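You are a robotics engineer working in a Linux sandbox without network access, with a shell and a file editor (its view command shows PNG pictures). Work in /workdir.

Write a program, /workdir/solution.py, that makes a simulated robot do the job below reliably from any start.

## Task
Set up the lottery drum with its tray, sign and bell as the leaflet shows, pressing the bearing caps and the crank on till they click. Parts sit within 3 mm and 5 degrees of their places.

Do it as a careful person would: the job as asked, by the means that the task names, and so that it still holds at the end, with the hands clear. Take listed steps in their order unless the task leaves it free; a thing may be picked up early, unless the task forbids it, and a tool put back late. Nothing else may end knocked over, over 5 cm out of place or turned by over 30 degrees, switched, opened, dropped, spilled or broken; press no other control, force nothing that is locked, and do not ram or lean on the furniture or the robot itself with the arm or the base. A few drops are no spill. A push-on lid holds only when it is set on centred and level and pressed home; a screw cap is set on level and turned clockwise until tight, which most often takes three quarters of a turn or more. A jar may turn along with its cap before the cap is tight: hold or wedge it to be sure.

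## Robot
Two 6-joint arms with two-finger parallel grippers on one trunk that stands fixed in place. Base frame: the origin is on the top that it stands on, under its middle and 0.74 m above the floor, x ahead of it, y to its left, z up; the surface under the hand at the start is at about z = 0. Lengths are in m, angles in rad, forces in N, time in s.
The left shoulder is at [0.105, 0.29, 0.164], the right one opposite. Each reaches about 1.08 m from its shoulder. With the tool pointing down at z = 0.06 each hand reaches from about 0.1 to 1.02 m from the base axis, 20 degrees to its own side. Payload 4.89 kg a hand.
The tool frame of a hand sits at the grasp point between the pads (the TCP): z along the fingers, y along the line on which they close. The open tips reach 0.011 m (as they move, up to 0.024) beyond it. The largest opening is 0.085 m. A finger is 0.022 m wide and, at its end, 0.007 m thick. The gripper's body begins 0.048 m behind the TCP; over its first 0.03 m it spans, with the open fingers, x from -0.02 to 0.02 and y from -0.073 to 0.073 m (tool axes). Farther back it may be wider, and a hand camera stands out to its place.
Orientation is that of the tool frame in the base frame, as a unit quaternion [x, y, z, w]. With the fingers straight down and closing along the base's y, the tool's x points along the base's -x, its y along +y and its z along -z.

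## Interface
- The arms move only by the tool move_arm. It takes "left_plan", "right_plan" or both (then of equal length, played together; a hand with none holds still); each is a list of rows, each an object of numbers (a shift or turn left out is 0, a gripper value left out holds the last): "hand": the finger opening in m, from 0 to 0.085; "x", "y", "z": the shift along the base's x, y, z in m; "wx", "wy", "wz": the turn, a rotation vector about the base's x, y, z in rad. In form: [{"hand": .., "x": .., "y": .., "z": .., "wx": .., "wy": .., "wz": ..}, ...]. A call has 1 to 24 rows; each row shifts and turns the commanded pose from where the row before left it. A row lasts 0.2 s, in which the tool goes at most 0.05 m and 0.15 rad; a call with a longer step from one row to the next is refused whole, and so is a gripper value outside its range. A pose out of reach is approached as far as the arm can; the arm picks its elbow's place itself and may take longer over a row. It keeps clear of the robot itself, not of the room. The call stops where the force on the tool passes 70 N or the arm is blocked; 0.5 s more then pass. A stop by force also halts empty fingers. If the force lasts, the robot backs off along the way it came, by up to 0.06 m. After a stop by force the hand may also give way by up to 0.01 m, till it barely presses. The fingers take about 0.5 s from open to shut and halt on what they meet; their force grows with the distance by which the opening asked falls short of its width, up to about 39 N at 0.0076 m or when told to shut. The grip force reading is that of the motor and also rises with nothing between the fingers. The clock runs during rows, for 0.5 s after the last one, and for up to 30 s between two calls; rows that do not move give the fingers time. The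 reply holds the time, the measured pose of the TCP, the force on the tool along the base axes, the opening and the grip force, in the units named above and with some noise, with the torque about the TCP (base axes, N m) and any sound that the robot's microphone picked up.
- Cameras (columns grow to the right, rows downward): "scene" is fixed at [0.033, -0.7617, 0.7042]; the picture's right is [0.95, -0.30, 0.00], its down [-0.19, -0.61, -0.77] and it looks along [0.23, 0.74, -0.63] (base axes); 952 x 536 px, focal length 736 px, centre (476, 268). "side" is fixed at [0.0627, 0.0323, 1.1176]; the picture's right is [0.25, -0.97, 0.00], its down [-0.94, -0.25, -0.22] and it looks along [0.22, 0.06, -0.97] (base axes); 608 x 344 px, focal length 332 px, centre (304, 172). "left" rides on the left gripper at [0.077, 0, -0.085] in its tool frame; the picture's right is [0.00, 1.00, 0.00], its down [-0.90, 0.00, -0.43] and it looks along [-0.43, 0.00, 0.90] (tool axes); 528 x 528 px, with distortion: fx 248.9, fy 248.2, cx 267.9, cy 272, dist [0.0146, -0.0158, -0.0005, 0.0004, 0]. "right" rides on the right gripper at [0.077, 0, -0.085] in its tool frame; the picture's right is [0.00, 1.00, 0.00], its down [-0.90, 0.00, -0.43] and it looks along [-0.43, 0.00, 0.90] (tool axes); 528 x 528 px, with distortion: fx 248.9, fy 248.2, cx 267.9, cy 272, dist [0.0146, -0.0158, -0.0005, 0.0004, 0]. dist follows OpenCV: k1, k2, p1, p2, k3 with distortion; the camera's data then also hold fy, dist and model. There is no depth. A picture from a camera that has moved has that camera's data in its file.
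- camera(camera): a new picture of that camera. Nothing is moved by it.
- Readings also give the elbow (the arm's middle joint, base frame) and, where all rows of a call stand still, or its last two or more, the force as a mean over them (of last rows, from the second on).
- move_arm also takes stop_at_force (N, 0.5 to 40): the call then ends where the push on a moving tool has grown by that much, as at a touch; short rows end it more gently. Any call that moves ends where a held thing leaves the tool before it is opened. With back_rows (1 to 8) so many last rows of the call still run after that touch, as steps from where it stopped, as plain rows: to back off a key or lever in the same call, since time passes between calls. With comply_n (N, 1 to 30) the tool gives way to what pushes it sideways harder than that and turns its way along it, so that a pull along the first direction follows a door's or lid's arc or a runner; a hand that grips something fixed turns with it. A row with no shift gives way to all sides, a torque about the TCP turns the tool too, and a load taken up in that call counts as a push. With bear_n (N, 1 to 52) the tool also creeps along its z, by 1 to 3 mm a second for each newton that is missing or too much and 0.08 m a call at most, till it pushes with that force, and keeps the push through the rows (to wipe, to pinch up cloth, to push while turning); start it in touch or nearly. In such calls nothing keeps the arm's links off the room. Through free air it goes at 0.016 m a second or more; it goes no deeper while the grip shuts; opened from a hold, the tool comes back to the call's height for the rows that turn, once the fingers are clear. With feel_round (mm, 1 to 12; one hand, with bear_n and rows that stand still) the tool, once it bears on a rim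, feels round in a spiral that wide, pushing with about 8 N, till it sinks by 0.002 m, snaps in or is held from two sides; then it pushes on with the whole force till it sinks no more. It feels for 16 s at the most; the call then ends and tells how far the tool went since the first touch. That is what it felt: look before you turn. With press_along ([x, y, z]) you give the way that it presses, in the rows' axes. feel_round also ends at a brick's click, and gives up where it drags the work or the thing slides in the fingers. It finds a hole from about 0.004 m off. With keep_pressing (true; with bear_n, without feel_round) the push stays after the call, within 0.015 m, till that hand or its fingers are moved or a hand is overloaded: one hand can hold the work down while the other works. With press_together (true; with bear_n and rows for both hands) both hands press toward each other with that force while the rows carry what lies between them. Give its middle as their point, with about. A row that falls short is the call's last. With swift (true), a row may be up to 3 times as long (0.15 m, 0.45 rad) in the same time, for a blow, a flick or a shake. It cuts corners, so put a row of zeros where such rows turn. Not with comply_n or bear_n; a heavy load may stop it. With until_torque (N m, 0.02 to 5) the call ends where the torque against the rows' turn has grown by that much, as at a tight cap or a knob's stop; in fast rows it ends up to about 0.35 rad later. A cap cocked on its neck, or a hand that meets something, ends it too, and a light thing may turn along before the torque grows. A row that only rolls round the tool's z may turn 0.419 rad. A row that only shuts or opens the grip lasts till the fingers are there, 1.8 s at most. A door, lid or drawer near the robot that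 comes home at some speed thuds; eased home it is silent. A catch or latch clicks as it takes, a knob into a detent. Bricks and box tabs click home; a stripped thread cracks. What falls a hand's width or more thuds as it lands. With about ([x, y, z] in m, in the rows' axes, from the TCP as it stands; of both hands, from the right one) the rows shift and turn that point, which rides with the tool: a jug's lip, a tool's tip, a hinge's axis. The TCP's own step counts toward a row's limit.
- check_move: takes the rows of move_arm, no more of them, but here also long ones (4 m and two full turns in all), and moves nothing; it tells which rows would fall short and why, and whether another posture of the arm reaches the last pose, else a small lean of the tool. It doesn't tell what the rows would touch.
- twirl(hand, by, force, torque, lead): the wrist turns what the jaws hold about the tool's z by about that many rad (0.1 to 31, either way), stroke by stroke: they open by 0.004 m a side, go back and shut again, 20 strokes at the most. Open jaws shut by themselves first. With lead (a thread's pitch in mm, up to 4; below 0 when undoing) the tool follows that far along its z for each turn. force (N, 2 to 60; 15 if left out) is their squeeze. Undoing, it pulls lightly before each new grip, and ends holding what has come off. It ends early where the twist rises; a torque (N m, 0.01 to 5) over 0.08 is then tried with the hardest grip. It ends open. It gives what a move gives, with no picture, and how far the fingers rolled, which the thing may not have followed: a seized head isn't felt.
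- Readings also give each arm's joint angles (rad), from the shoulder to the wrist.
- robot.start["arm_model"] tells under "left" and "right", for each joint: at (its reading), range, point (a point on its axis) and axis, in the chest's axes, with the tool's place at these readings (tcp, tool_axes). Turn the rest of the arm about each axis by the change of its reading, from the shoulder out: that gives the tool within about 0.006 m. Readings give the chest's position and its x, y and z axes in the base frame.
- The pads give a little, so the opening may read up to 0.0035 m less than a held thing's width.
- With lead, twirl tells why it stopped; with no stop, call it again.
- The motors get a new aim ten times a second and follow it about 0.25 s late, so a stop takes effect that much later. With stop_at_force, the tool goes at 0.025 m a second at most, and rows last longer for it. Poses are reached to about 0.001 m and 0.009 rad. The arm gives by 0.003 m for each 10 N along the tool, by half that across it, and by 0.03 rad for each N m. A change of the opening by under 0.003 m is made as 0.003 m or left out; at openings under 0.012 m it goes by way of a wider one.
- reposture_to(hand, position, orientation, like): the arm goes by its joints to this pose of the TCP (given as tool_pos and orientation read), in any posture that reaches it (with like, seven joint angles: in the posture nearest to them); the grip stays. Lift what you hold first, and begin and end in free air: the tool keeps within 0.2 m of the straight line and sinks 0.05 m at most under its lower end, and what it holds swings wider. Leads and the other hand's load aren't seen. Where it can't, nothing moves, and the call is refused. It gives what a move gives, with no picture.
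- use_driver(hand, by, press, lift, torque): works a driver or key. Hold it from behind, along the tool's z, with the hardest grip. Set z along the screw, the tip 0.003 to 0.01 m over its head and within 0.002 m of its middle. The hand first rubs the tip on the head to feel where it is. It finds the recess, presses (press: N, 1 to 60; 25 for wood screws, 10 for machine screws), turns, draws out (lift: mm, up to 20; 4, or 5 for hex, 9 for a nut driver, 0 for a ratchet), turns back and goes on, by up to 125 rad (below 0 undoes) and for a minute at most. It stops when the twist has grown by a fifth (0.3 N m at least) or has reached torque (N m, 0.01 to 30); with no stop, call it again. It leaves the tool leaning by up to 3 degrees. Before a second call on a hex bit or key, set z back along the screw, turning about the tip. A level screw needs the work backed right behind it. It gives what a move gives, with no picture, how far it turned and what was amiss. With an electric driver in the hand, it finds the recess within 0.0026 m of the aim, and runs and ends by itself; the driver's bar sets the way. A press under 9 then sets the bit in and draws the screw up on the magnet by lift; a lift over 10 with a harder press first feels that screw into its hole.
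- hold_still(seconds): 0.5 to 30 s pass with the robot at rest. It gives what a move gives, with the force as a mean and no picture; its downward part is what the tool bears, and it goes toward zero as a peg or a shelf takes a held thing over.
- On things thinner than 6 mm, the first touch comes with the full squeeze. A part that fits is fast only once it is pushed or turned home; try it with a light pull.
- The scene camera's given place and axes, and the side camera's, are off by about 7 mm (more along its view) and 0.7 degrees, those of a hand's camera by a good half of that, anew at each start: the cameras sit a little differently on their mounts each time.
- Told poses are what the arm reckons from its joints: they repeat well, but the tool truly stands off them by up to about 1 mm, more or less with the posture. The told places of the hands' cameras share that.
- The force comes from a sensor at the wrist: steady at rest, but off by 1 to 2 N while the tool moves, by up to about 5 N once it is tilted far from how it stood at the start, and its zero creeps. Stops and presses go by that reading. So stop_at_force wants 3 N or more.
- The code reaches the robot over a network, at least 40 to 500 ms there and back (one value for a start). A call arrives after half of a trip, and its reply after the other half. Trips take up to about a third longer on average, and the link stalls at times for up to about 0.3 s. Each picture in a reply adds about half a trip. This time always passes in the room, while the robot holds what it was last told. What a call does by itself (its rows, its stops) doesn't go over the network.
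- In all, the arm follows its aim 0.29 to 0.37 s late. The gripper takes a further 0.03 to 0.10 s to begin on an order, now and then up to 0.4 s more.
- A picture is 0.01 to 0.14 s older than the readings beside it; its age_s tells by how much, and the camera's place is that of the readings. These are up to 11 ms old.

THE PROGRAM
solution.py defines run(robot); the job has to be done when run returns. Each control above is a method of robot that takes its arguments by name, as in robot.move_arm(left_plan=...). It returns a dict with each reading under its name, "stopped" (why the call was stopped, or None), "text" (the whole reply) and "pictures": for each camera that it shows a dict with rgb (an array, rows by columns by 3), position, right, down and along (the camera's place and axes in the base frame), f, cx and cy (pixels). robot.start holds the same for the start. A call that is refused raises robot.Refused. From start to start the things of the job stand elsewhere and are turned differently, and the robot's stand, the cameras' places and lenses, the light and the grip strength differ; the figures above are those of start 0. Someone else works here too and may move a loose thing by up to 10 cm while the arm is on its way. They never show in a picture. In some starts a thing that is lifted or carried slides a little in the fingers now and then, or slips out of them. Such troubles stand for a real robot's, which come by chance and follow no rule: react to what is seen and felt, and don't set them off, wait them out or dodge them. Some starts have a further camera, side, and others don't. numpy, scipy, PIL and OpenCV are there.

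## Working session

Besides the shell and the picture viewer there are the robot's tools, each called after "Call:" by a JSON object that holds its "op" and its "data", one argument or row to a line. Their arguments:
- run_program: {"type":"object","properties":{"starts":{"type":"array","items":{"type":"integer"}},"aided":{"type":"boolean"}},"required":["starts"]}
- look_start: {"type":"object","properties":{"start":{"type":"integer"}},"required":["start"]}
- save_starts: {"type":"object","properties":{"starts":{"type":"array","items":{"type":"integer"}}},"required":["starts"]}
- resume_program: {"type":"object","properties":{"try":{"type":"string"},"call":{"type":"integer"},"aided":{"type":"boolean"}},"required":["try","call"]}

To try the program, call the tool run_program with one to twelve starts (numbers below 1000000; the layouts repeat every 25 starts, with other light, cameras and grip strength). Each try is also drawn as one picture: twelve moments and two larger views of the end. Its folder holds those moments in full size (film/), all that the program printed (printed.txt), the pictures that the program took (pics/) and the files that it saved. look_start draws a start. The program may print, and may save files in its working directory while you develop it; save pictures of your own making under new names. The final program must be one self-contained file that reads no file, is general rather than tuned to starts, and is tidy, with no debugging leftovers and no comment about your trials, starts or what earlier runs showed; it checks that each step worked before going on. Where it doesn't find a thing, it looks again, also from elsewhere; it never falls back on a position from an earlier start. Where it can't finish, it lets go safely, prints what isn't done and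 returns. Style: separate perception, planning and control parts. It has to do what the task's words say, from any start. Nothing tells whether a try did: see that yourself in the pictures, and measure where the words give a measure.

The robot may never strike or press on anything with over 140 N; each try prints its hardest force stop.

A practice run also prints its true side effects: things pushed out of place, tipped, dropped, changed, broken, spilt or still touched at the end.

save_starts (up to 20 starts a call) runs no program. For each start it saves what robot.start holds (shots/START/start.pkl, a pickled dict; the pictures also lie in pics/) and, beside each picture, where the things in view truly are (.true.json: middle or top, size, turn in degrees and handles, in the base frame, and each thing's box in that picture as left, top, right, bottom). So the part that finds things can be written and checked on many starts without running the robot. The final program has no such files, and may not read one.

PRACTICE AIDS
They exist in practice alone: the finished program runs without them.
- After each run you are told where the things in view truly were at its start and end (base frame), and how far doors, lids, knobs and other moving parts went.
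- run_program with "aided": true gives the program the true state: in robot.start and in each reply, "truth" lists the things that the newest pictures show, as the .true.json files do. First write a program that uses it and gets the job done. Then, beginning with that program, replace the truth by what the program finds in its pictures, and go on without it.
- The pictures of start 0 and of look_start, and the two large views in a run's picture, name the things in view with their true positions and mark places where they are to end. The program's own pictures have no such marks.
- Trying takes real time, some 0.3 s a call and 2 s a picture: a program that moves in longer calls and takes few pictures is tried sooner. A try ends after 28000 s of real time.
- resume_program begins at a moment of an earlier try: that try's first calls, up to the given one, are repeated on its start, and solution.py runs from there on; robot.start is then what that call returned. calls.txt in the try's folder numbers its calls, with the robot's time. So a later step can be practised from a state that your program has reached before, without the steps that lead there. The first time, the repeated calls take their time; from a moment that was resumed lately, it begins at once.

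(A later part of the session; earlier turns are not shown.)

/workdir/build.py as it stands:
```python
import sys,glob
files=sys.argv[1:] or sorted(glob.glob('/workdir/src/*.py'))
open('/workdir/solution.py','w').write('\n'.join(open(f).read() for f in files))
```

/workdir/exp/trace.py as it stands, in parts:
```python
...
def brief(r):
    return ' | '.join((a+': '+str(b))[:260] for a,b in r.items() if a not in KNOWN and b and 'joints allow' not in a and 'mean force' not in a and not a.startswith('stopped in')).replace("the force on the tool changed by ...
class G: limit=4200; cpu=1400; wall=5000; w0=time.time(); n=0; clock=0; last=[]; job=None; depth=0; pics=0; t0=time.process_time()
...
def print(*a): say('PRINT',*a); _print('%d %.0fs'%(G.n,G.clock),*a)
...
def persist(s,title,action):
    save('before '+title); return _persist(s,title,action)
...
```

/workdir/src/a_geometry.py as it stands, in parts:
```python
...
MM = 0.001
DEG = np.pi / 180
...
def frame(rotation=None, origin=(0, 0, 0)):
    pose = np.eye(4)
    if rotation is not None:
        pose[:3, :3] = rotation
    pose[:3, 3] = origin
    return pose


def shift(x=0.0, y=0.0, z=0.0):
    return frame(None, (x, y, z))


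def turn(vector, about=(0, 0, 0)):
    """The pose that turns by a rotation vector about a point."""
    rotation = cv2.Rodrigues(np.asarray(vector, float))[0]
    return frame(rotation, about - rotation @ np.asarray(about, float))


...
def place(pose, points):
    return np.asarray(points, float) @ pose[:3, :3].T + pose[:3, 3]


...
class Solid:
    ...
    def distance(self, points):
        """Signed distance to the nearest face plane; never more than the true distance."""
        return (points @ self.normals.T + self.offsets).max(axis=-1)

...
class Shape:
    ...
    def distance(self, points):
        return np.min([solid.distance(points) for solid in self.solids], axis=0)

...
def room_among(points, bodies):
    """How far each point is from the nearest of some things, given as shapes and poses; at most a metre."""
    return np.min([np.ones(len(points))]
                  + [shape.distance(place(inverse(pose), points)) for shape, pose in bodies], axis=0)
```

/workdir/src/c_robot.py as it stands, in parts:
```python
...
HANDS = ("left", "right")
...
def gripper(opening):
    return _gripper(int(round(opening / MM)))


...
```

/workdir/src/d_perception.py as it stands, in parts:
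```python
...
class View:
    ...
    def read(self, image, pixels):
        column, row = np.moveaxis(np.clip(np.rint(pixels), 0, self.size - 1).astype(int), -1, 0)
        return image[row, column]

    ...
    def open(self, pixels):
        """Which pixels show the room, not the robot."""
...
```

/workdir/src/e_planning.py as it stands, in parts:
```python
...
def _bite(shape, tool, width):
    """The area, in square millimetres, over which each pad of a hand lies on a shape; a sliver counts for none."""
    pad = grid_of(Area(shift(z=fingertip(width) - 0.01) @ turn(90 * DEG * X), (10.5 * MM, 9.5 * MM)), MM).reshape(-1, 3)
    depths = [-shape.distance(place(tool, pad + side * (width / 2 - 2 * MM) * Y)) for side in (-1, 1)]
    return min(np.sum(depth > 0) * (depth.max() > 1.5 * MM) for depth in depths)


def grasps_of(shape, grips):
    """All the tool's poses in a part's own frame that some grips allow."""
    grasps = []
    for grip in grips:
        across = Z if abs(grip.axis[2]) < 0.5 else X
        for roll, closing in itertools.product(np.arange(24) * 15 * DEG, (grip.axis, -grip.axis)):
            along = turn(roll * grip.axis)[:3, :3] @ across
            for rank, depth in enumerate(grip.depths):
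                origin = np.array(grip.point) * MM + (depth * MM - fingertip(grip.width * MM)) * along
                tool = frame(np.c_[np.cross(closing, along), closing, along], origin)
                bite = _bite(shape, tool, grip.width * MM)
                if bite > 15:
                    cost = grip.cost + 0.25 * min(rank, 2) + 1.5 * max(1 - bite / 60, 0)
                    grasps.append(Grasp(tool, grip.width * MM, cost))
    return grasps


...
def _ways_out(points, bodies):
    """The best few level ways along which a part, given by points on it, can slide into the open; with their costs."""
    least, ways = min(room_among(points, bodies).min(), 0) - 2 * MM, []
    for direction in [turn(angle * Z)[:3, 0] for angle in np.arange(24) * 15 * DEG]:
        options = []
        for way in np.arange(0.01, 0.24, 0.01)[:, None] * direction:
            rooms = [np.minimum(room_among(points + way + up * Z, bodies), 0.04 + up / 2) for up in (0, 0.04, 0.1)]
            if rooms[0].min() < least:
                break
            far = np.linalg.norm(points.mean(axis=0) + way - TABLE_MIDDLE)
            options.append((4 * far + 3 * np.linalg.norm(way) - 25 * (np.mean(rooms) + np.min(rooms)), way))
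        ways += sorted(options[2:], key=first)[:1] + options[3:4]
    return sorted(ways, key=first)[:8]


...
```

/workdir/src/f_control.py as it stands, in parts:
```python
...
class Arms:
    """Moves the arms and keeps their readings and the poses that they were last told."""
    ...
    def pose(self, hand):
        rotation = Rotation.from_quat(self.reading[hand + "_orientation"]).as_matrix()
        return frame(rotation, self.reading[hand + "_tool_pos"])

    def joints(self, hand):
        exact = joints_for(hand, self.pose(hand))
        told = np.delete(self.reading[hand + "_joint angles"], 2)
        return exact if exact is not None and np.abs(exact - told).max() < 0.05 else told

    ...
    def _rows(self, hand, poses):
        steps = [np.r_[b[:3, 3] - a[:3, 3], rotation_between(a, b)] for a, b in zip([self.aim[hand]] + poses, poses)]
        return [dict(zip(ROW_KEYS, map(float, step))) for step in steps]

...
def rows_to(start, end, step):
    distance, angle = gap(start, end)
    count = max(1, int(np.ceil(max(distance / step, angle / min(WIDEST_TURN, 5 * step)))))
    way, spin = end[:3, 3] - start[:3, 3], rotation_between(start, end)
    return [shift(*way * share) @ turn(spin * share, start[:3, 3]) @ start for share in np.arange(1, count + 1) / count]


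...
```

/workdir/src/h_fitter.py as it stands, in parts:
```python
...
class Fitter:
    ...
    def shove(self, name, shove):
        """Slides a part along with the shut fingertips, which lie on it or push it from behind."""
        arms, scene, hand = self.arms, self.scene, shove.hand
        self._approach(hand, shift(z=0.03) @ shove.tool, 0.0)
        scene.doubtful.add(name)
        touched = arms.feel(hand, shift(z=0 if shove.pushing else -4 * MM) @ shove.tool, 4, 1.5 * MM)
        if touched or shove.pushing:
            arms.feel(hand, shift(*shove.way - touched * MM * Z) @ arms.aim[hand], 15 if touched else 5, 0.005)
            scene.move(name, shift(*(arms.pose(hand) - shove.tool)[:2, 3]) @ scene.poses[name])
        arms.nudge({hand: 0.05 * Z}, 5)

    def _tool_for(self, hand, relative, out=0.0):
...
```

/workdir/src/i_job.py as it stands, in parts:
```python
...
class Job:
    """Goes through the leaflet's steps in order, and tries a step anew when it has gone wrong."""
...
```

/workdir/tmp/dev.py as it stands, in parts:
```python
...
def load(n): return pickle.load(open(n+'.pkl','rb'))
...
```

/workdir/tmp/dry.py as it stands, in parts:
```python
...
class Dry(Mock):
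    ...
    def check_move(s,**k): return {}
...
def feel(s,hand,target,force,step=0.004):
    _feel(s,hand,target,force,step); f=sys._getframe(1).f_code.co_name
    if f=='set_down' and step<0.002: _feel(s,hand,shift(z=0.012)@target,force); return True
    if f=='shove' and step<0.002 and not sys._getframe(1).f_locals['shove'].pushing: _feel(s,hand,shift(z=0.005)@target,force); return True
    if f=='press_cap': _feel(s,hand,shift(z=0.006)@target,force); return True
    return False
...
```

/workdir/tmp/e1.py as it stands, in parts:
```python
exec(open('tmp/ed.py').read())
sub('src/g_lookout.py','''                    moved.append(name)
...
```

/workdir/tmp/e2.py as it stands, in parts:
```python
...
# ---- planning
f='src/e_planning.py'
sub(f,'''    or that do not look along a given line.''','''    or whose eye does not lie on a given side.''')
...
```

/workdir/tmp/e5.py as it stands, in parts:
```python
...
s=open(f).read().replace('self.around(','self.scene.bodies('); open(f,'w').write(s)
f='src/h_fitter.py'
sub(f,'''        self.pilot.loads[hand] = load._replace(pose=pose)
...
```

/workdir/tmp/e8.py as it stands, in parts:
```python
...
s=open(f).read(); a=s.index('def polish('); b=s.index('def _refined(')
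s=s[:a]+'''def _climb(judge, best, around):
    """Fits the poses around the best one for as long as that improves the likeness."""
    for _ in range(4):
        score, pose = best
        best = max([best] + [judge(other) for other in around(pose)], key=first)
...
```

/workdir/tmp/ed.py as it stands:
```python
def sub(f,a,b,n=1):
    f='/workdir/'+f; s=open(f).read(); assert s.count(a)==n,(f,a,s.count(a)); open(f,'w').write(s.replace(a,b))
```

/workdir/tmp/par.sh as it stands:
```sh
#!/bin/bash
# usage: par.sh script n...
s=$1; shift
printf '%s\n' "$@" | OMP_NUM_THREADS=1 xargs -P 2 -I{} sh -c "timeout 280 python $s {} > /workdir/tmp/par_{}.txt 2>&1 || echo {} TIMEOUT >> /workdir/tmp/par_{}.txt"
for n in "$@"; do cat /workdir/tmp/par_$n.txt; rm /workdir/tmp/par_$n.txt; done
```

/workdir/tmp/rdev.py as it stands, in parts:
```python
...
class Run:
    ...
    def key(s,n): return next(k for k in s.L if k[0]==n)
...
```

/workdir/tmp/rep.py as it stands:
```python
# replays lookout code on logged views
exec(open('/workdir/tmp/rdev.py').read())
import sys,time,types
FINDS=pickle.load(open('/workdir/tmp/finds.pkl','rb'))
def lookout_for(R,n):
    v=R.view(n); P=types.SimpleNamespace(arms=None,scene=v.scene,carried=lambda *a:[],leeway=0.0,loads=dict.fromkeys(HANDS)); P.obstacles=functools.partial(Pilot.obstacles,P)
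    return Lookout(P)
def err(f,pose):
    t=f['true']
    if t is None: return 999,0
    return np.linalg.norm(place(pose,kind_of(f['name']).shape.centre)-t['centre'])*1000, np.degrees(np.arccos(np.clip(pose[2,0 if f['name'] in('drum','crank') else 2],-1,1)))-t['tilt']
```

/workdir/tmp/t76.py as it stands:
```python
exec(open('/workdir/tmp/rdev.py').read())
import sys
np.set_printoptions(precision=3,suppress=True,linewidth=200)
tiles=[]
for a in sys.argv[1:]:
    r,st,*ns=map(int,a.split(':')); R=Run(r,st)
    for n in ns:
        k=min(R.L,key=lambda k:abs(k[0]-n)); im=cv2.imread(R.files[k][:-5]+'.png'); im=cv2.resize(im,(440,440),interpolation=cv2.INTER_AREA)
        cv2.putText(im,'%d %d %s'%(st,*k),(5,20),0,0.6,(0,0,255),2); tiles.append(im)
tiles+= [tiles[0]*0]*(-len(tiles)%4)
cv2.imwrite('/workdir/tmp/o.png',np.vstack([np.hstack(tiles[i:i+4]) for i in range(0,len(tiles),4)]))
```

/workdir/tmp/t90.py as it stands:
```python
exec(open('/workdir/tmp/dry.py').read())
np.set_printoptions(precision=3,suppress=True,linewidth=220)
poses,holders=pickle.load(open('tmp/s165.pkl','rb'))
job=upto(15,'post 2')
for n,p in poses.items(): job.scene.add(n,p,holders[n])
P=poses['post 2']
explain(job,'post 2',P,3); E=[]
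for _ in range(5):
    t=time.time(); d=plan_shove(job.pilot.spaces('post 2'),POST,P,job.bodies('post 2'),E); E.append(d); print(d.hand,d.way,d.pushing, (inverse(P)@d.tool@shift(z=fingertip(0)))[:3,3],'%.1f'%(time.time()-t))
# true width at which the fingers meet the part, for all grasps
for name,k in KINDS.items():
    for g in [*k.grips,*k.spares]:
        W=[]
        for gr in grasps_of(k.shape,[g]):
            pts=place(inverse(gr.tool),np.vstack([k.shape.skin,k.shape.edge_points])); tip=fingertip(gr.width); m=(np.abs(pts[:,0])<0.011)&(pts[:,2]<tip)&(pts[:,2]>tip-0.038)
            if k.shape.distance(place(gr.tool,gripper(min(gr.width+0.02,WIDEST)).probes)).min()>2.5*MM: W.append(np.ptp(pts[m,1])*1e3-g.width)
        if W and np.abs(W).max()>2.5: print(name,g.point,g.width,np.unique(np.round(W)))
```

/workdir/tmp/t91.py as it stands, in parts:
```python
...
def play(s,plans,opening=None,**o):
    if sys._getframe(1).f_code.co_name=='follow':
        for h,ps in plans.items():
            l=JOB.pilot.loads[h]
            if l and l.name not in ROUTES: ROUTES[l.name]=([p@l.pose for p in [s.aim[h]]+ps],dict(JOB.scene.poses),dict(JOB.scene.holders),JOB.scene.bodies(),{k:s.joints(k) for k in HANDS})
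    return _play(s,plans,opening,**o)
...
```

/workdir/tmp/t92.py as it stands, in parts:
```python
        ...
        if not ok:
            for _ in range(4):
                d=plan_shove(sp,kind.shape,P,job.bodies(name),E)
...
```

```bash
cd /workdir && python - <<'EOF'
exec(open('tmp/ed.py').read())
sub('src/e_planning.py','''    least, ways = min(room_among(points, bodies).min(), 0) - 2 * MM, []
    for direction in [turn(angle * Z)[:3, 0] for angle in np.arange(24) * 15 * DEG]:
        options = []
        for way in np.arange(0.01, 0.24, 0.01)[:, None] * direction:
            rooms = [np.minimum(room_among(points + way + up * Z, bodies), 0.04 + up / 2) for up in (0, 0.04, 0.1)]
            if rooms[0].min() < least:
                break
''','''    def gaps(way):
        return np.array([room_among(points + way, [body]).min() for body in bodies])

    least, ways = np.minimum(gaps(0), 0) - 2 * MM, []
    for direction in [turn(angle * Z)[:3, 0] for angle in np.arange(24) * 15 * DEG]:
        options = []
        for way in np.arange(0.01, 0.24, 0.01)[:, None] * direction:
            if np.any(gaps(way) < least):
                break
            rooms = [np.minimum(room_among(points + way + up * Z, bodies), 0.04 + up / 2) for up in (0, 0.04, 0.1)]
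''')
sub('src/e_planning.py','''                bite = _bite(shape, tool, grip.width * MM)
                if bite > 15:
''','''                bite, fingers = _bite(shape, tool, grip.width * MM), gripper((grip.width + 4) * MM)
                if bite > 15 and shape.distance(place(tool, fingers.probes)).min() > 0:
''')
sub('src/h_fitter.py','''        touched = arms.feel(hand, shift(z=0 if shove.pushing else -4 * MM) @ shove.tool, 4, 1.5 * MM)
        if touched or shove.pushing:
            arms.feel(hand, shift(*shove.way - touched * MM * Z) @ arms.aim[hand], 15 if touched else 5, 0.005)
''','''        touched = arms.feel(hand, shift(z=0 if shove.pushing else -4 * MM) @ shove.tool, 4, 1.5 * MM)
        if touched:
            arms.play({hand: [shift(z=-MM) @ arms.aim[hand]] * 2})
        if touched or shove.pushing:
            arms.feel(hand, shift(*shove.way - touched * MM * Z) @ arms.aim[hand], 15 if touched else 5, 0.005)
''')
EOF
python tmp/t90.py; grep -h -A4 " drag " runs/023_*/trace.txt runs/02[24]*/trace.txt | cut -c1-170 | head -60; grep -h "plan_drag\|closer 0" runs/023_start{125,127,134,136}/trace.txt | grep -B1 -A1 plan_drag | head -40
```

```text
  left 110 reachable, 0 free; pans [-0.98  3.14]
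     room -3 w67 slant 42 z [-0.6  0.4 -0.7] x [ 0.6 -0.4 -0.7] {'plane0': 28, 'base1': 27, 'sign3': -3, 'rack4': 4} {'base1': 27, 'sign3': -3, 'rack4': 6} other 40
     room -3 w67 slant 57 z [-0.7  0.5 -0.5] x [-0.5  0.3  0.8] {'plane0': 24, 'sign3': -3, 'rack4': 0} {'plane0': 26, 'sign3': -3, 'rack4': 2} other 30
     room -3 w41 slant 42 z [-0.6  0.4 -0.7] x [ 0.6 -0.4 -0.7] {'self': 0, 'sign3': -3} {'self': 11, 'sign3': -3} other -1
  right 177 reachable, 0 free; pans [-3.14  3.14]
     room 1 w41 slant 27 z [-0.4  0.3 -0.9] x [ 0.7 -0.5 -0.5] {'self': 24, 'sign3': 0, 'otherarm': 6} {'self': 25, 'sign3': 1, 'otherarm': 7} other 7
     room 1 w41 slant 27 z [-0.4  0.3 -0.9] x [ 0.7 -0.5 -0.5] {'self': 27, 'sign3': 0, 'otherarm': 7} {'self': 28, 'sign3': 1, 'otherarm': 9} other 8
     room -2 w51 slant 12 z [-0.2  0.1 -1. ] x [ 0.8 -0.5 -0.2] {'sign3': -2, 'rack4': 28, 'otherarm': 10} {'sign3': -2, 'otherarm': 10} other 10
right [-0.08  -0.139  0.   ] False [0.007 0.005 0.054] 2.6
right [ 0.121 -0.07   0.   ] False [0.007 0.005 0.054] 4.6
right [-0.018 -0.068  0.   ] True [-0.033 -0.009  0.089] 4.8
right [ 0.06  -0.104  0.   ] False [0.007 0.005 0.054] 2.9
right [-0.   -0.13  0.  ] False [0.007 0.005 0.054] 5.0
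post (0, 0, 100) 30 [0. 1. 2. 3. 5.]
post (0, 0, 96) 30 [0. 1. 2. 3. 5.]
post (0, 0, -9) 40 [ 0. 25.]
post (0, 0, 48) 51 [0. 1. 2. 3. 5.]
post (0, 0, 72) 41 [-0.  1.  2.  3.  5.]
drum (-42, 0, 0) 10 [-0.  5.]
drum (-42, 0, 0) 10 [-0.  5.]
drum (-42, 0, 0) 10 [-0.  5.]
drum (-42, 0, 0) 10 [-0.  5.]
crank (41, 0, -46.0) 22 [-0.  4.]
crank (9, 0, 0) 22 [-0.  3.  4.]
crank (9, 0, 0) 22 [-0.  3.  4.]
bell (0, 0, 56) 13 [1. 2. 3.]
bell (0, 0, 56) 13 [1. 2. 3.]
bell (0, 0, 56) 13 [1. 2. 3.]
bell (0, 0, 56) 13 [1. 2. 3.]
bell (0, 0, 56) 13 [1. 2. 3.]
bell (0, 0, 56) 13 [1. 2. 3.]
bell (0, 0, 56) 13 [1. 2. 3.]
bell (0, 0, 56) 13 [1. 2. 3.]
bell (0, 0, 56) 13 [1. 2. 3.]
bell (0, 0, 56) 13 [1. 2. 3.]
bell (0, 0, 56) 13 [1. 2. 3.]
bell (0, 0, 56) 13 [1. 2. 3.]
  73  166s drag post 1
  80  179s find post 1
  83  181s    looked at [0.44 0.27 0.02] from [0.44 0.27 0.37]
  83  181s    search post 1 1 0.63[0.43 0.3  0.04] 25deg 0.55[0.46 0.24 0.03] -155deg 0.44[0.45 0.26 0.04] 55deg 0.42[0.41 0.29 0.04] 116deg
  83  181s  _closer post 1 [0.43 0.3  0.04] 25deg
--
 112  264s drag post 1
 118  276s    > {'stop_at_force': 4} stopped: stopped in row 19 (left hand): force [ 0.  -0.9 -0.4]
 119  278s    > {'stop_at_force': 15} stopped: stopped in row 7 (left hand): force [ 1.3 -0.2  0.3]
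 120  280s find post 1
 123  281s    looked at [0.42 0.26 0.02] from [0.46 0.2  0.37]
--
 149  332s drag post 1
 155  360s    > {'stop_at_force': 4} stopped: stopped in row 21 (left hand): force [ 1.1 -0.3  0.1]
 158  368s find post 1
 162  372s    looked at [0.34 0.22 0.02] from [0.34 0.21 0.37]
 162  372s    search post 1 1 0.77[0.38 0.23 0.01] -99deg 0.42[0.38 0.28 0.02] 2deg 0.40[0.37 0.23 0.02] 118deg 0.37[0.37 0.23 0.02] 106deg
--
 915 1725s drag bell
 922 1756s    > {'stop_at_force': 4} stopped: stopped in row 23 (right hand): force [ 1.  -0.6  1.4]
 925 1768s find bell
 928 1770s    looked at [ 0.42 -0.25  0.02] from [ 0.41 -0.26  0.36]
 928 1770s    search bell 1 0.69[ 0.43 -0.21  0.03] 6deg 0.31[ 0.43 -0.22  0.  ] 39deg 0.30[ 0.43 -0.22  0.  ] 9deg 0.21[ 0.45 -0.23  0.03] -87deg
--
 268  516s drag cap 1
 269  516s   shun right [0.17 0.36 0.16] -120deg
 270  516s   shun right [0.17 0.36 0.08] -120deg
 270  516s   ! go_over: there is no free way for the right hand
 270  516s  ! drag: there is no free way for the right hand
--
 270  516s drag cap 1
 273  526s    shows cap 2 0.1 1.0
 273  526s    search cap 2 1 0.97[0.14 0.28 0.01] -70deg 0.97[0.12 0.27 0.01] 110deg 0.86[ 0.13  0.28 -0.  ] 111deg 0.86[0.13 0.28 0.02] 111deg
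 273  526s  ! drag: the cap 2 had been moved
 273  526s PRINT cap 1: the cap 2 had been moved.
--
 321  664s drag cap 1
 329  699s find cap 1
 332  701s    looked at [0.24 0.25 0.02] from [0.28 0.19 0.36]
 332  701s    search cap 1 1 0.87[ 0.25  0.25 -0.  ] -99deg 0.89[0.25 0.25 0.02] 81deg 0.70[0.24 0.24 0.02] -140deg 0.70[0.24 0.26 0.01] 81deg
 332  701s  _closer cap 1 [ 0.25  0.25 -0.  ] -99deg
--
 489 1105s drag cap 1
 492 1123s    shows cap 1 0.25 0.49
 492 1123s    search cap 1 1 0.77[ 0.47 -0.01  0.03] 167deg 0.76[0.47 0.01 0.03] -13deg 0.71[0.41 0.02 0.03] 78deg 0.71[0.43 0.01 0.03] -102deg
 492 1123s  ! drag: the cap 1 had been moved
 492 1123s PRINT cap 1: the cap 1 had been moved.
--
 627 1493s drag cap 1
 634 1511s    > {'stop_at_force': 4} stopped: stopped in row 23 (right hand): force [-0.4 -1.6  0.7]
 637 1520s find cap 1
 642 1527s    looked at [0.32 0.12 0.02] from [0.33 0.11 0.36]
 642 1527s    search cap 1 1 0.77[0.25 0.25 0.  ] 74deg 0.81[0.26 0.25 0.01] -100deg 0.81[0.24 0.25 0.01] 80deg 0.78[0.25 0.25 0.02] 74deg
--
 656 1566s drag cap 1
 663 1585s    > {'stop_at_force': 4} stopped: stopped in row 23 (left hand): force [0.2 1.1 1.1]
 665 1591s find cap 1
 668 1593s    looked at [0.32 0.23 0.02] from [0.32 0.23 0.36]
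 668 1593s    search cap 1 1 0.90[0.25 0.25 0.02] 87deg 0.89[0.24 0.25 0.01] 87deg 0.80[0.5  0.13 0.01] 158deg 0.79[0.51 0.15 0.01] -22deg
--
  71  142s    closer 0.81 [0.45 0.26 0.03] -162deg
  71  142s   plan_drag ('left', array([-0.  , -0.08,  0.  ])) 4.7s
  96  205s    closer 0.49 [0.43 0.3  0.04] 22deg
 110  242s    closer 0.65 [0.46 0.25 0.03] -153deg
 110  242s   plan_drag ('left', array([-0.1 , -0.06,  0.  ])) 4.0s
 137  303s    closer 0.48 [0.45 0.25 0.03] -161deg
 149  332s    closer 0.84 [0.45 0.25 0.03] 29deg
 149  332s   plan_drag ('left', array([-0.1 , -0.06,  0.  ])) 4.3s
 174  392s    closer 0.78 [0.38 0.23 0.01] -99deg
--
 266  499s    closer 0.92 [0.17 0.36 0.  ] 115deg
 266  499s   plan_drag ('right', array([-0.02, -0.09,  0.  ])) 1.2s
 270  516s   plan_drag ('right', array([-0.02, -0.09,  0.  ])) 1.5s
 316  609s    closer 0.97 [ 0.39 -0.18 -0.  ] 90deg
--
 321  664s    closer 0.95 [ 0.24  0.25 -0.  ] -97deg
 321  664s   plan_drag ('right', array([ 0.08, -0.14,  0.  ])) 2.8s
 344  720s    closer 0.71 [0.25 0.25 0.02] -95deg
--
 489 1105s    closer 0.52 [ 0.33 -0.55  0.02] -6deg
 489 1105s   plan_drag ('left', array([-0.06, -0.1 ,  0.  ])) 1.5s
 515 1179s    closer 0.71 [0.43 0.05 0.01] 71deg
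--
 625 1471s    closer 0.83 [0.24 0.25 0.  ] -97deg
 625 1471s   plan_drag ('right', array([ 0.08, -0.14,  0.  ])) 2.9s
 654 1550s    closer 0.90 [0.25 0.25 0.  ] -93deg
 654 1550s   plan_drag ('left', array([ 0.08, -0.02,  0.  ])) 1.9s
 680 1614s    closer 0.95 [ 0.25  0.25 -0.  ] -93deg
 680 1614s   plan_drag ('left', array([ 0.1 , -0.06,  0.  ])) 1.9s
 704 1674s    closer 0.86 [0.26 0.25 0.01] -93deg
 704 1674s   plan_drag ('right', array([ 0.08, -0.14,  0.  ])) 2.4s
 735 1762s    closer 0.76 [0.26 0.25 0.01] -96deg
 735 1762s   plan_drag ('right', array([ 0.08, -0.14,  0.  ])) 2.9s
 760 1818s    closer 0.42 [0.43 0.01 0.02] 77deg
--
 814 1951s    closer 0.84 [0.24 0.26 0.  ] -99deg
 814 1951s   plan_drag None 3.3s
 830 1998s    closer 0.89 [0.24 0.26 0.  ] 80deg
 830 1998s   plan_drag ('right', array([ 0.1, -0.1,  0. ])) 2.5s
 858 2081s    closer 0.57 [0.45 0.14 0.01] -102deg
```

```bash
cd /workdir && python - <<'EOF'
exec(open('/workdir/tmp/rdev.py').read())
D=pickle.load(open('runs/031_start165/0108.pkl','rb')); R=Run(31,165); l=R.L[R.key(202)]; l2=R.L[R.key(207)]
D['n']=202; D['scene']['poses']=l2['poses']; D['scene']['holders']=l2['holders']
rd=l['read']; D['aim']={h:frame(Rotation.from_quat(rd[h+'_orientation']).as_matrix(),rd[h+'_tool_pos']) for h in HANDS}
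print(D.keys(),D['scene'].keys(),D['loads']); pickle.dump(D,open('/workdir/tmp/ck165.pkl','wb'))
EOF
cat > exp/r165.py <<'EOF'
RESUME='/workdir/tmp/ck165.pkl'
G.limit=1500
def _asm(s): s.persist('post 2',functools.partial(s.do_step,'post 2'))
Job.assemble=_asm
EOF
python build.py src/*.py exp/trace.py exp/r165.py
```

```text
dict_keys(['n', 'scene', 'mounts', 'aim', 'clicked', 'loads']) dict_keys(['poses', 'holders', 'walls', 'doubtful']) {'left': None, 'right': None}
```

Call:
{"op": "resume_program", "data": {
  "try": "031_start165",
  "call": 202,
  "aided": true
}}

```text
start 165: the program ran to its end; ended at 1503 s after 380 calls; force stops 0; side effects: lottery post is still touched; picture: runs/032_start165/film.png
truly, at the start (base frame, m): lottery drum base middle [0.305, 0.108, 0.016], turned -159.0 degrees; drum post middle [0.24, 0.342, 0.074], turned -2.0 degrees; drum post middle [0.237, 0.287, 0.074], turned -2.0 degrees; lottery drum middle [0.398, -0.178, 0.069], turned 93.0 degrees; ball tray middle [0.118, -0.01, 0.01], turned 9.0 degrees; hand bell middle [0.24, -0.267, 0.048], turned 140.0 degrees; prize sign middle [0.242, 0.397, 0.06], turned -2.0 degrees; bearing cap middle [0.013, 0.286, 0.011], turned 127.0 degrees; bearing cap middle [0.064, 0.073, 0.011], turned -80.0 degrees; drum crank middle [0.154, -0.128, 0.011], turned -140.0 degrees; lottery drum leaflet middle [0.558, 0.123, 0.133], turned -80.0 degrees; post rack middle [0.24, 0.342, 0.012], turned -92.0 degrees
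truly, at the end (base frame, m): lottery drum base middle [0.305, 0.108, 0.016], turned -159.0 degrees; drum post middle [0.186, 0.381, 0.057], turned 56.0 degrees; drum post middle [0.354, 0.09, 0.072], turned -69.0 degrees; lottery drum middle [0.398, -0.178, 0.069], turned 93.0 degrees; ball tray middle [0.118, -0.01, 0.01], turned 9.0 degrees; hand bell middle [0.24, -0.267, 0.048], turned 140.0 degrees; prize sign middle [0.242, 0.402, 0.06], turned -2.0 degrees; bearing cap middle [0.013, 0.286, 0.011], turned 127.0 degrees; bearing cap middle [0.064, 0.073, 0.011], turned -80.0 degrees; drum crank middle [0.154, -0.128, 0.011], turned -140.0 degrees; post rack middle [0.24, 0.342, 0.012], turned -92.0 degrees; lottery drum leaflet middle [0.558, 0.123, 0.133], turned -80.0 degrees
347 851s post 2: no hand can take it to its place.
513 1309s post 2: no hand can take it to its place.
582 1503s time limit
582 1503s END 582 calls 1503s cpu 303 pics 80
```

```bash
cd /workdir; grep -v "looked at\|search \|way up\|_closer" runs/032_start165/trace.txt | cut -c1-170 | head -90
```

```text
 202    0s == checkpoint before post 2 cpu 0 pics 0
 202    0s   plan_relay None 1.5s
 202    0s   plan_shove ('right', array([-0.08, -0.14,  0.  ]), False) 2.6s
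 204  482s shove post 2
 210  497s    > {'stop_at_force': 4} stopped: stopped in row 22 (right hand): force [-0.6 -1.2  0. ]
 214  508s find post 2
 236  551s    closer 0.84 [0.22 0.36 0.03] -124deg
 236  551s   plan_relay None 1.3s
 236  551s   plan_shove ('right', array([ 0.12, -0.07,  0.  ]), False) 4.6s
 238  574s shove post 2
 244  590s    > {'stop_at_force': 4} stopped: stopped in row 21 (right hand): force [-0.1 -1.3  0.2]
 248  600s find post 2
 264  628s    closer 0.79 [0.22 0.36 0.03] -123deg
 264  628s   plan_relay None 1.3s
 264  628s   plan_shove ('right', array([-0.02, -0.07,  0.  ]), True) 4.5s
 266  650s shove post 2
 274  668s find post 2
 293  704s    closer 0.80 [0.22 0.36 0.03] -124deg
 293  704s   plan_relay None 1.4s
 293  704s   plan_shove ('right', array([ 0.06, -0.1 ,  0.  ]), False) 3.0s
 295  728s shove post 2
 301  743s    > {'stop_at_force': 4} stopped: stopped in row 23 (right hand): force [ 0.1 -1.8  0. ]
 305  752s find post 2
 320  777s    closer 0.81 [0.22 0.36 0.03] -124deg
 320  777s   plan_relay None 1.5s
 320  777s   plan_shove ('right', array([-0.  , -0.13,  0.  ]), False) 5.8s
 322  802s shove post 2
 328  817s    > {'stop_at_force': 4} stopped: stopped in row 22 (right hand): force [ 0.2 -1.2  0.4]
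 332  827s find post 2
 347  851s    closer 0.81 [0.22 0.36 0.04] -124deg
 347  851s PRINT post 2: no hand can take it to its place.
 347  851s find post 2
 366  898s    closer 0.82 [0.22 0.36 0.03] -124deg
 366  898s   plan_relay None 1.3s
 366  898s   plan_shove ('right', array([-0.02, -0.07,  0.  ]), True) 5.7s
 368  921s shove post 2
 376  941s find post 2
 395  976s    closer 0.81 [0.22 0.36 0.03] -124deg
 395  976s   plan_relay None 1.5s
 395  976s   plan_shove ('right', array([-0.08, -0.14,  0.  ]), False) 5.8s
 397 1001s shove post 2
 403 1016s    > {'stop_at_force': 4} stopped: stopped in row 22 (right hand): force [ 0.  -1.1  0.4]
 407 1028s find post 2
 429 1071s    closer 0.81 [0.22 0.36 0.04] -124deg
 429 1071s   plan_relay None 1.5s
 429 1071s   plan_shove ('right', array([-0.02, -0.07,  0.  ]), True) 8.1s
 431 1098s shove post 2
 439 1118s find post 2
 458 1153s    closer 0.81 [0.22 0.36 0.03] -124deg
 458 1153s   plan_relay None 1.5s
 458 1153s   plan_shove ('right', array([ 0.11, -0.07,  0.  ]), False) 4.6s
 460 1177s shove post 2
 466 1193s    > {'stop_at_force': 4} stopped: stopped in row 23 (right hand): force [ 0.1 -1.8  0.6]
 470 1202s find post 2
 486 1231s    closer 0.80 [0.22 0.36 0.03] -123deg
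 486 1231s   plan_relay None 1.4s
 486 1231s   plan_shove ('right', array([ 0.06, -0.1 ,  0.  ]), False) 7.8s
 488 1259s shove post 2
 494 1275s    > {'stop_at_force': 4} stopped: stopped in row 21 (right hand): force [-0.4 -0.9  0.5]
 498 1284s find post 2
 513 1309s    closer 0.82 [0.22 0.36 0.03] -124deg
 513 1309s PRINT post 2: no hand can take it to its place.
 513 1309s find post 2
 531 1355s    closer 0.82 [0.22 0.36 0.03] -124deg
 531 1355s   plan_relay None 1.5s
 531 1355s   plan_shove ('right', array([-0.02, -0.07,  0.  ]), True) 9.4s
 533 1381s shove post 2
 541 1400s find post 2
 560 1436s    closer 0.81 [0.22 0.36 0.03] -124deg
 560 1436s   plan_relay None 1.5s
 560 1436s   plan_shove ('right', array([-0.  , -0.13,  0.  ]), False) 6.1s
 562 1462s shove post 2
 568 1478s    > {'stop_at_force': 4} stopped: stopped in row 21 (right hand): force [ 0.2 -1.3  0.5]
 572 1487s find post 2
 582 1503s PRINT time limit
 582 1503s PRINT END 582 calls 1503s cpu 303 pics 80
```

```bash
cd /workdir && grep -n "" runs/032_start165/calls.txt | sed -n '266,278p;60,76p' | cut -c1-100; ls runs/032_start165/pics | head; python - <<'EOF'
exec(open('/workdir/tmp/rdev.py').read())
R=Run(32,165)
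for k,l in sorted(R.L.items()):
    t=[(t['centre'],t['yaw'],t['tilt']) for t in l['truth'] if t['name']=='drum post' and t['centre'][1]>0.25]
    print(k,np.round(l['read']['right_tool_pos'],3),t)
    if k[0]>310: break
EOF
python tmp/t76.py 32:165:207:209:241:243:269:271:281:293
```

```text
60:60 133.2 s move_arm
61:61 138.8 s move_arm
62:62 140.6 s move_arm
63:63 143.9 s move_arm
64:64 144.0 s camera
65:65 147.1 s check_move
66:66 152.6 s move_arm
67:67 158.2 s move_arm
68:68 162.6 s move_arm
69:69 163.2 s check_move
70:70 167.4 s move_arm
71:71 167.5 s check_move
72:72 173.1 s move_arm
73:73 173.2 s camera
74:74 178.9 s check_move
75:75 183.1 s move_arm
76:76 183.2 s camera
266:266 649.5 s move_arm
267:267 649.9 s check_move
268:268 655.5 s move_arm
269:269 655.6 s camera
270:270 660.9 s move_arm
271:271 661.0 s camera
272:272 665.8 s move_arm
273:273 666.8 s move_arm
274:274 668.5 s move_arm
275:275 669.0 s check_move
276:276 674.7 s move_arm
277:277 676.8 s move_arm
278:278 677.0 s check_move
239_right.json
239_right.png
245_right.json
245_right.png
247_right.json
247_right.png
260_right.json
260_right.png
268_right.json
268_right.png
(207, 'right') [0.19 0.37 0.23] [([0.186, 0.381, 0.057], 56.0, 64)]
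(209, 'right') [0.19 0.37 0.12] [([0.186, 0.381, 0.057], 56.0, 64)]
(221, 'right') [0.11 0.22 0.28] [([0.186, 0.381, 0.057], 56.0, 64)]
(228, 'right') [0.28 0.36 0.17] [([0.186, 0.381, 0.057], 56.0, 64)]
(232, 'right') [0.24 0.32 0.17] [([0.186, 0.381, 0.057], 56.0, 64)]
(236, 'right') [0.26 0.36 0.17] [([0.186, 0.381, 0.057], 56.0, 64)]
(241, 'right') [0.19 0.37 0.23] [([0.186, 0.381, 0.057], 56.0, 64)]
(243, 'right') [0.19 0.37 0.12] [([0.186, 0.381, 0.057], 56.0, 64)]
(251, 'right') [0.31 0.31 0.28] [([0.186, 0.381, 0.057], 56.0, 64)]
(255, 'right') [0.24 0.36 0.17] [([0.186, 0.381, 0.057], 56.0, 64)]
(259, 'right') [0.21 0.34 0.17] [([0.186, 0.381, 0.057], 56.0, 64)]
(264, 'right') [0.22 0.37 0.17] [([0.186, 0.381, 0.057], 56.0, 64)]
(269, 'right') [0.18 0.42 0.23] [([0.186, 0.381, 0.057], 56.0, 64)]
(271, 'right') [0.18 0.42 0.12] [([0.186, 0.381, 0.057], 56.0, 64)]
(280, 'right') [0.2  0.37 0.28] [([0.186, 0.381, 0.057], 56.0, 64)]
(284, 'right') [0.22 0.36 0.17] [([0.186, 0.381, 0.057], 56.0, 64)]
(289, 'right') [0.24 0.35 0.17] [([0.186, 0.381, 0.057], 56.0, 64)]
(293, 'right') [0.21 0.33 0.17] [([0.186, 0.381, 0.057], 56.0, 64)]
(298, 'right') [0.19 0.37 0.23] [([0.186, 0.381, 0.057], 56.0, 64)]
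(300, 'right') [0.19 0.37 0.12] [([0.186, 0.381, 0.057], 56.0, 64)]
(308, 'right') [0.24 0.28 0.28] [([0.186, 0.381, 0.057], 56.0, 64)]
(312, 'right') [0.29 0.35 0.17] [([0.186, 0.381, 0.057], 56.0, 64)]
```

View /workdir/tmp/o.png

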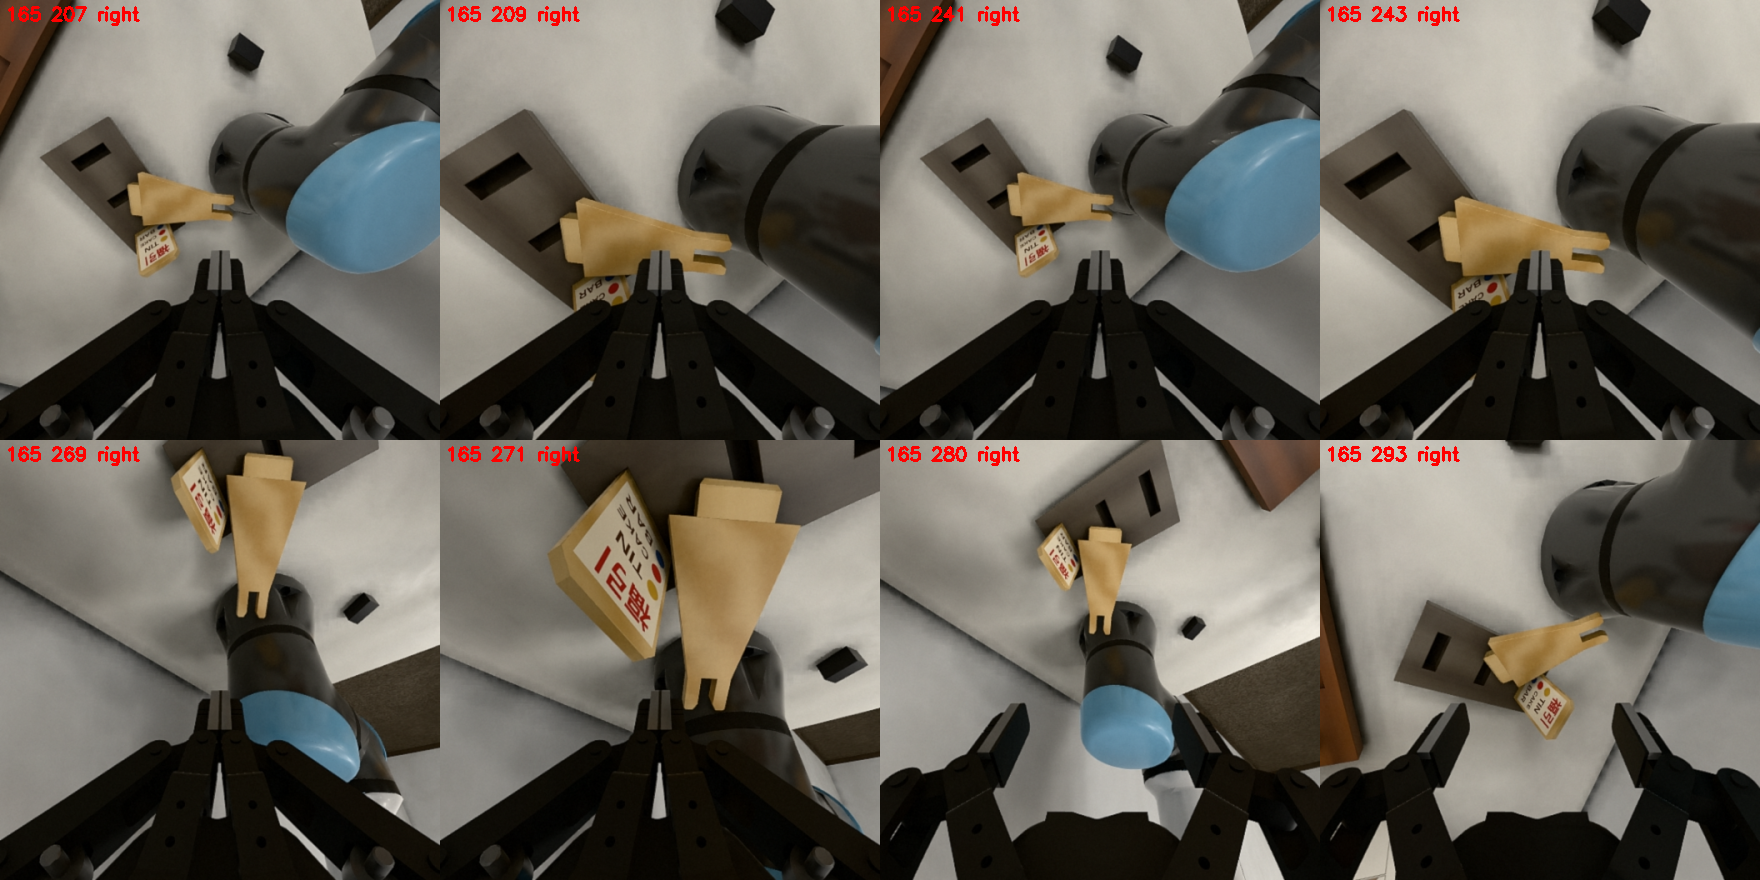

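```bash
cd /workdir && awk '$1>=264 && $1<=276' runs/032_start165/trace.txt | cut -c1-250; sed -n 208,215p runs/032_start165/calls.txt; sed -n 372,377p runs/032_start165/calls.txt; grep -n -A14 "def shove(self, name, shove)" solution.py
```

```text
 264  628s     looked at [0.18 0.39 0.03] from [0.31 0.31 0.23]
 264  628s     search post 2 3 0.28[0.18 0.39 0.02] 137deg 0.20[0.18 0.39 0.02] 11deg 0.11[0.24 0.34 0.02] -3deg 0.07[0.15 0.39 0.01] 80deg
 264  628s     way up 0.46 -> 0.46
 264  628s    closer 0.79 [0.22 0.36 0.03] -123deg
 264  628s   plan_relay None 1.3s
 264  628s   plan_shove ('right', array([-0.02, -0.07,  0.  ]), True) 4.5s
 266  650s shove post 2
 274  668s find post 2
208 492.2 s move_arm
209 492.3 s camera
210 497.3 s move_arm
211 498.5 s move_arm
212 504.0 s move_arm
213 506.6 s move_arm
214 508.4 s move_arm
215 509.4 s check_move
372 932.9 s move_arm
373 933.1 s camera
374 937.9 s move_arm
375 938.9 s move_arm
376 940.7 s move_arm
377 941.1 s check_move
2433:    def shove(self, name, shove):
2434-        """Slides a part along with the shut fingertips, which lie on it or push it from behind."""
2435-        arms, scene, hand = self.arms, self.scene, shove.hand
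2436-        self._approach(hand, shift(z=0.03) @ shove.tool, 0.0)
2437-        scene.doubtful.add(name)
2438-        touched = arms.feel(hand, shift(z=0 if shove.pushing else -4 * MM) @ shove.tool, 4, 1.5 * MM)
2439-        if touched:
2440-            arms.play({hand: [shift(z=-MM) @ arms.aim[hand]] * 2})
2441-        if touched or shove.pushing:
2442-            arms.feel(hand, shift(*shove.way - touched * MM * Z) @ arms.aim[hand], 15 if touched else 5, 0.005)
2443-            scene.move(name, shift(*(arms.pose(hand) - shove.tool)[:2, 3]) @ scene.poses[name])
2444-        arms.nudge({hand: 0.05 * Z}, 5)
2445-
2446-    def _tool_for(self, hand, relative, out=0.0):
2447-        """The tool's pose with the held part at a pose on the base, or so far out of it."""
```

```bash
cd /workdir && cat > exp/r165b.py <<'EOF'
def run(robot):
    a=Arms(robot); h='right'; way=np.array([-0.018,-0.068,0])
    print(a.pose(h).round(3),a.joints('left'))
    ps=rows_to(a.aim[h],shift(*way)@a.aim[h],0.005)
    print(robot.check_move(right_plan=a._rows(h,ps))['text'])
    print(a.play({h:ps},stop_at_force=5)); print(brief(a.reading)); print(a.pose(h)[:3,3])
EOF
python build.py src/*.py exp/trace.py exp/r165b.py
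```

```text
(no output)
```

Call:
{"op": "resume_program", "data": {
  "try": "032_start165",
  "call": 272,
  "aided": true
}}

```text
start 165: the program ran to its end; ended at 667 s after 2 calls; force stops 0; side effects: lottery post is still touched; picture: runs/033_start165/film.png
truly, at the start (base frame, m): lottery drum base middle [0.305, 0.108, 0.016], turned -159.0 degrees; drum post middle [0.24, 0.342, 0.074], turned -2.0 degrees; drum post middle [0.237, 0.287, 0.074], turned -2.0 degrees; lottery drum middle [0.398, -0.178, 0.069], turned 93.0 degrees; ball tray middle [0.118, -0.01, 0.01], turned 9.0 degrees; hand bell middle [0.24, -0.267, 0.048], turned 140.0 degrees; prize sign middle [0.242, 0.397, 0.06], turned -2.0 degrees; bearing cap middle [0.013, 0.286, 0.011], turned 127.0 degrees; bearing cap middle [0.064, 0.073, 0.011], turned -80.0 degrees; drum crank middle [0.154, -0.128, 0.011], turned -140.0 degrees; lottery drum leaflet middle [0.558, 0.123, 0.133], turned -80.0 degrees; post rack middle [0.24, 0.342, 0.012], turned -92.0 degrees
truly, at the end (base frame, m): lottery drum base middle [0.305, 0.108, 0.016], turned -159.0 degrees; drum post middle [0.186, 0.381, 0.057], turned 56.0 degrees; drum post middle [0.354, 0.09, 0.072], turned -69.0 degrees; lottery drum middle [0.398, -0.178, 0.069], turned 93.0 degrees; ball tray middle [0.118, -0.01, 0.01], turned 9.0 degrees; hand bell middle [0.24, -0.267, 0.048], turned 140.0 degrees; prize sign middle [0.242, 0.402, 0.06], turned -2.0 degrees; bearing cap middle [0.013, 0.286, 0.011], turned 127.0 degrees; bearing cap middle [0.064, 0.073, 0.011], turned -80.0 degrees; drum crank middle [0.154, -0.128, 0.011], turned -140.0 degrees; post rack middle [0.24, 0.343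, 0.012], turned -92.0 degrees
0 0s [[ 0.78 -0.5  -0.37  0.18]
 [-0.45 -0.87  0.21  0.42]
 [-0.43 -0.   -0.91  0.09]
 [ 0.    0.    0.    1.  ]] [ 1.35  0.    0.64  0.64  1.57 -0.  ]
0 0s right hand would fall short: row 1, 2, 3, 4, 5, 6, 7, 8, 9, 10, 11, 12, 13, 14, 15 (row 1: the arm would meet the robot's body; short by 0.005 m and 0.0 rad; another posture of the arm reaches the last pose)
0 0s None
0 0s right hand out of reach, approached as far as the arm can: row 1 (row 1: the arm would meet the robot's body; short by 0.005 m and 0.0 rad)
0 0s [0.18 0.42 0.09]
```

```bash
cd /workdir && grep -v grasp tmp/class0.txt | awk '{print $1}' | tr '\n' ' ' > tmp/hard.txt; sed 's/^if sys.argv\[0\].endswith(.t92.py.):/RELEASE_GAP=0.007\nif 1:/; s/for _ in range(4):/for _ in range(0):/' tmp/t92.py > tmp/t93.py; tmp/par.sh tmp/t93.py $(cat tmp/hard.txt) | grep grasp; echo; tmp/par.sh tmp/t92.py $(cat tmp/hard.txt)
```

```text
9:7 post_2 grasp tilt 90 [ 0.18 -0.04  0.03] base:-0,post_1:10 1s
10:26 crank grasp tilt 90 [ 0.35 -0.08  0.03] base:-0,tray:6 1s
17:34 bell grasp tilt 101 [0.41 0.09 0.02] base:-0,sign:15 2s
19:23 cap_2 grasp tilt 180 [ 0.25 -0.    0.03] base:-0,post_2:11,drum:19,tray:18 1s
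20:26 crank grasp tilt 88 [0.25 0.03 0.01] base:20 0s
20:31 sign grasp tilt 81 [0.4  0.23 0.03] base:1,post_1:10,drum:25,tray:1 2s
21:11 post_2 grasp tilt 77 [ 0.25 -0.04  0.04] base:-0,post_1:-0 1s

1:11 tray SHOVE drag(-12,3) drag(-12,-3) push(-7,0) drag(-12,3) tilt 88 [ 0.27 -0.01  0.05] base:0,post_1:15,post_2:10 11s
2:6 post_2 SHOVE push(3,-2) drag(2,-2) push(3,-2) drag(3,-1) tilt 96 [0.43 0.2  0.02] leaflet:11,base:1,rack:11 11s
2:19 cap_1 SHOVE drag(4,-4) drag(4,-1) drag(4,-4) drag(4,-1) tilt 90 [0.43 0.04 0.01] base:1 47s
3:18 cap_1 SHOVE drag(13,-8) drag(3,11) drag(13,-8) drag(12,-20) tilt 90 [ 0.3  -0.    0.03] base:-0,post_1:24,tray:9 34s
4:35 bell SHOVE push(0,7) push(0,7) push(0,7) push(0,7) tilt 100 [ 0.35 -0.01  0.04] base:-0,post_1:0,drum:2,tray:5 46s
5:27 crank SHOVE drag(7,7) drag(2,8) push(0,6) drag(7,7) tilt 90 [ 0.29 -0.1   0.01]  10s
7:2 post_1 SHOVE drag(-2,-2) drag(-3,-1) drag(-1,-4) push(-1,-4) tilt 90 [0.29 0.28 0.01] post_2:12,sign:21,rack:0 22s
7:26 crank SHOVE drag(5,-5) push(7,-2) drag(2,-6) drag(-2,-6) tilt 61 [ 0.26 -0.13  0.02] base:0 11s
9:7 post_2 grasp tilt 90 [ 0.18 -0.04  0.03] base:-0,post_1:10 1s
9:25 crank SHOVE drag(6,6) drag(6,2) drag(5,-1) push(5,-1) tilt 90 [ 0.32 -0.16  0.01] base:-0,tray:22 15s
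10:18 cap_1 SHOVE drag(-4,4) drag(-4,1) drag(3,11) push(-3,5) tilt 0 [0.17 0.09 0.01] base:2 14s
10:26 crank SHOVE drag(-3,-13) drag(8,-13) push(2,-7) drag(10,-6) tilt 90 [ 0.35 -0.08  0.03] base:-0,tray:6 11s
11:21 cap_2 SHOVE drag(2,7) drag(7,7) drag(2,7) push(2,7) tilt 90 [0.38 0.11 0.03] base:-0,tray:-0 21s
11:35 bell SHOVE drag(-7,-11) push(-2,-7) drag(-0,-3) drag(-7,-11) tilt 101 [ 0.49 -0.07  0.02] leaflet:9,base:4 17s
12:26 crank SHOVE drag(-13,-3) drag(-14,4) drag(-16,16) drag(-13,-3) tilt 88 [ 0.3  -0.    0.03] base:-1,post_1:8,tray:7 44s
17:27 crank SHOVE drag(6,0) drag(2,-3) push(6,-2) drag(5,-3) tilt 90 [ 0.38 -0.19  0.01] base:9 10s
17:34 bell SHOVE drag(2,3) drag(0,3) push(2,3) drag(2,3) tilt 101 [0.41 0.09 0.02] base:-0,sign:15 33s
18:31 sign SHOVE push(3,1) drag(-3,-1) drag(13,13) push(-3,-1) tilt 90 [0.47 0.12 0.01] leaflet:22,base:14,rack:5 9s
18:35 bell SHOVE drag(-5,17) drag(3,11) drag(-5,17) drag(-3,3) tilt 92 [ 0.33 -0.02  0.04] base:0,post_1:1,sign:14,drum:9,tray:1 87s
19:23 cap_2 SHOVE drag(0,15) drag(-9,16) drag(-11,6) push(2,7) tilt 180 [ 0.25 -0.    0.03] base:-0,post_2:11,drum:19,tray:18 62s
20:19 cap_1 SHOVE drag(6,-22) drag(11,-11) drag(11,-3) drag(6,-22) tilt 90 [0.38 0.23 0.03] base:-0,post_1:19,tray:4 30s
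20:26 crank SHOVE drag(7,-4) drag(3,-4) push(7,-2) drag(7,-4) tilt 88 [0.25 0.03 0.01] base:20 11s
20:31 sign SHOVE drag(11,-19) push(4,-6) drag(8,-5) drag(7,0) tilt 81 [0.4  0.23 0.03] base:1,post_1:10,drum:25,tray:1 12s
21:11 post_2 grasp tilt 77 [ 0.25 -0.04  0.04] base:-0,post_1:-0 1s
21:31 crank SHOVE drag(6,10) drag(6,3) push(4,6) drag(13,0) tilt 61 [0.43 0.15 0.02] leaflet:7,sign:19,rack:0 16s
22:10 tray SHOVE drag(9,5) drag(10,0) push(-2,7) drag(-3,10) tilt 95 [0.41 0.03 0.05] base:-0,post_2:0 11s
22:21 cap_2 SHOVE drag(-6,3) drag(-3,6) drag(-11,0) drag(-6,3) tilt 0 [0.38 0.12 0.01] base:0,rack:20 31s
```

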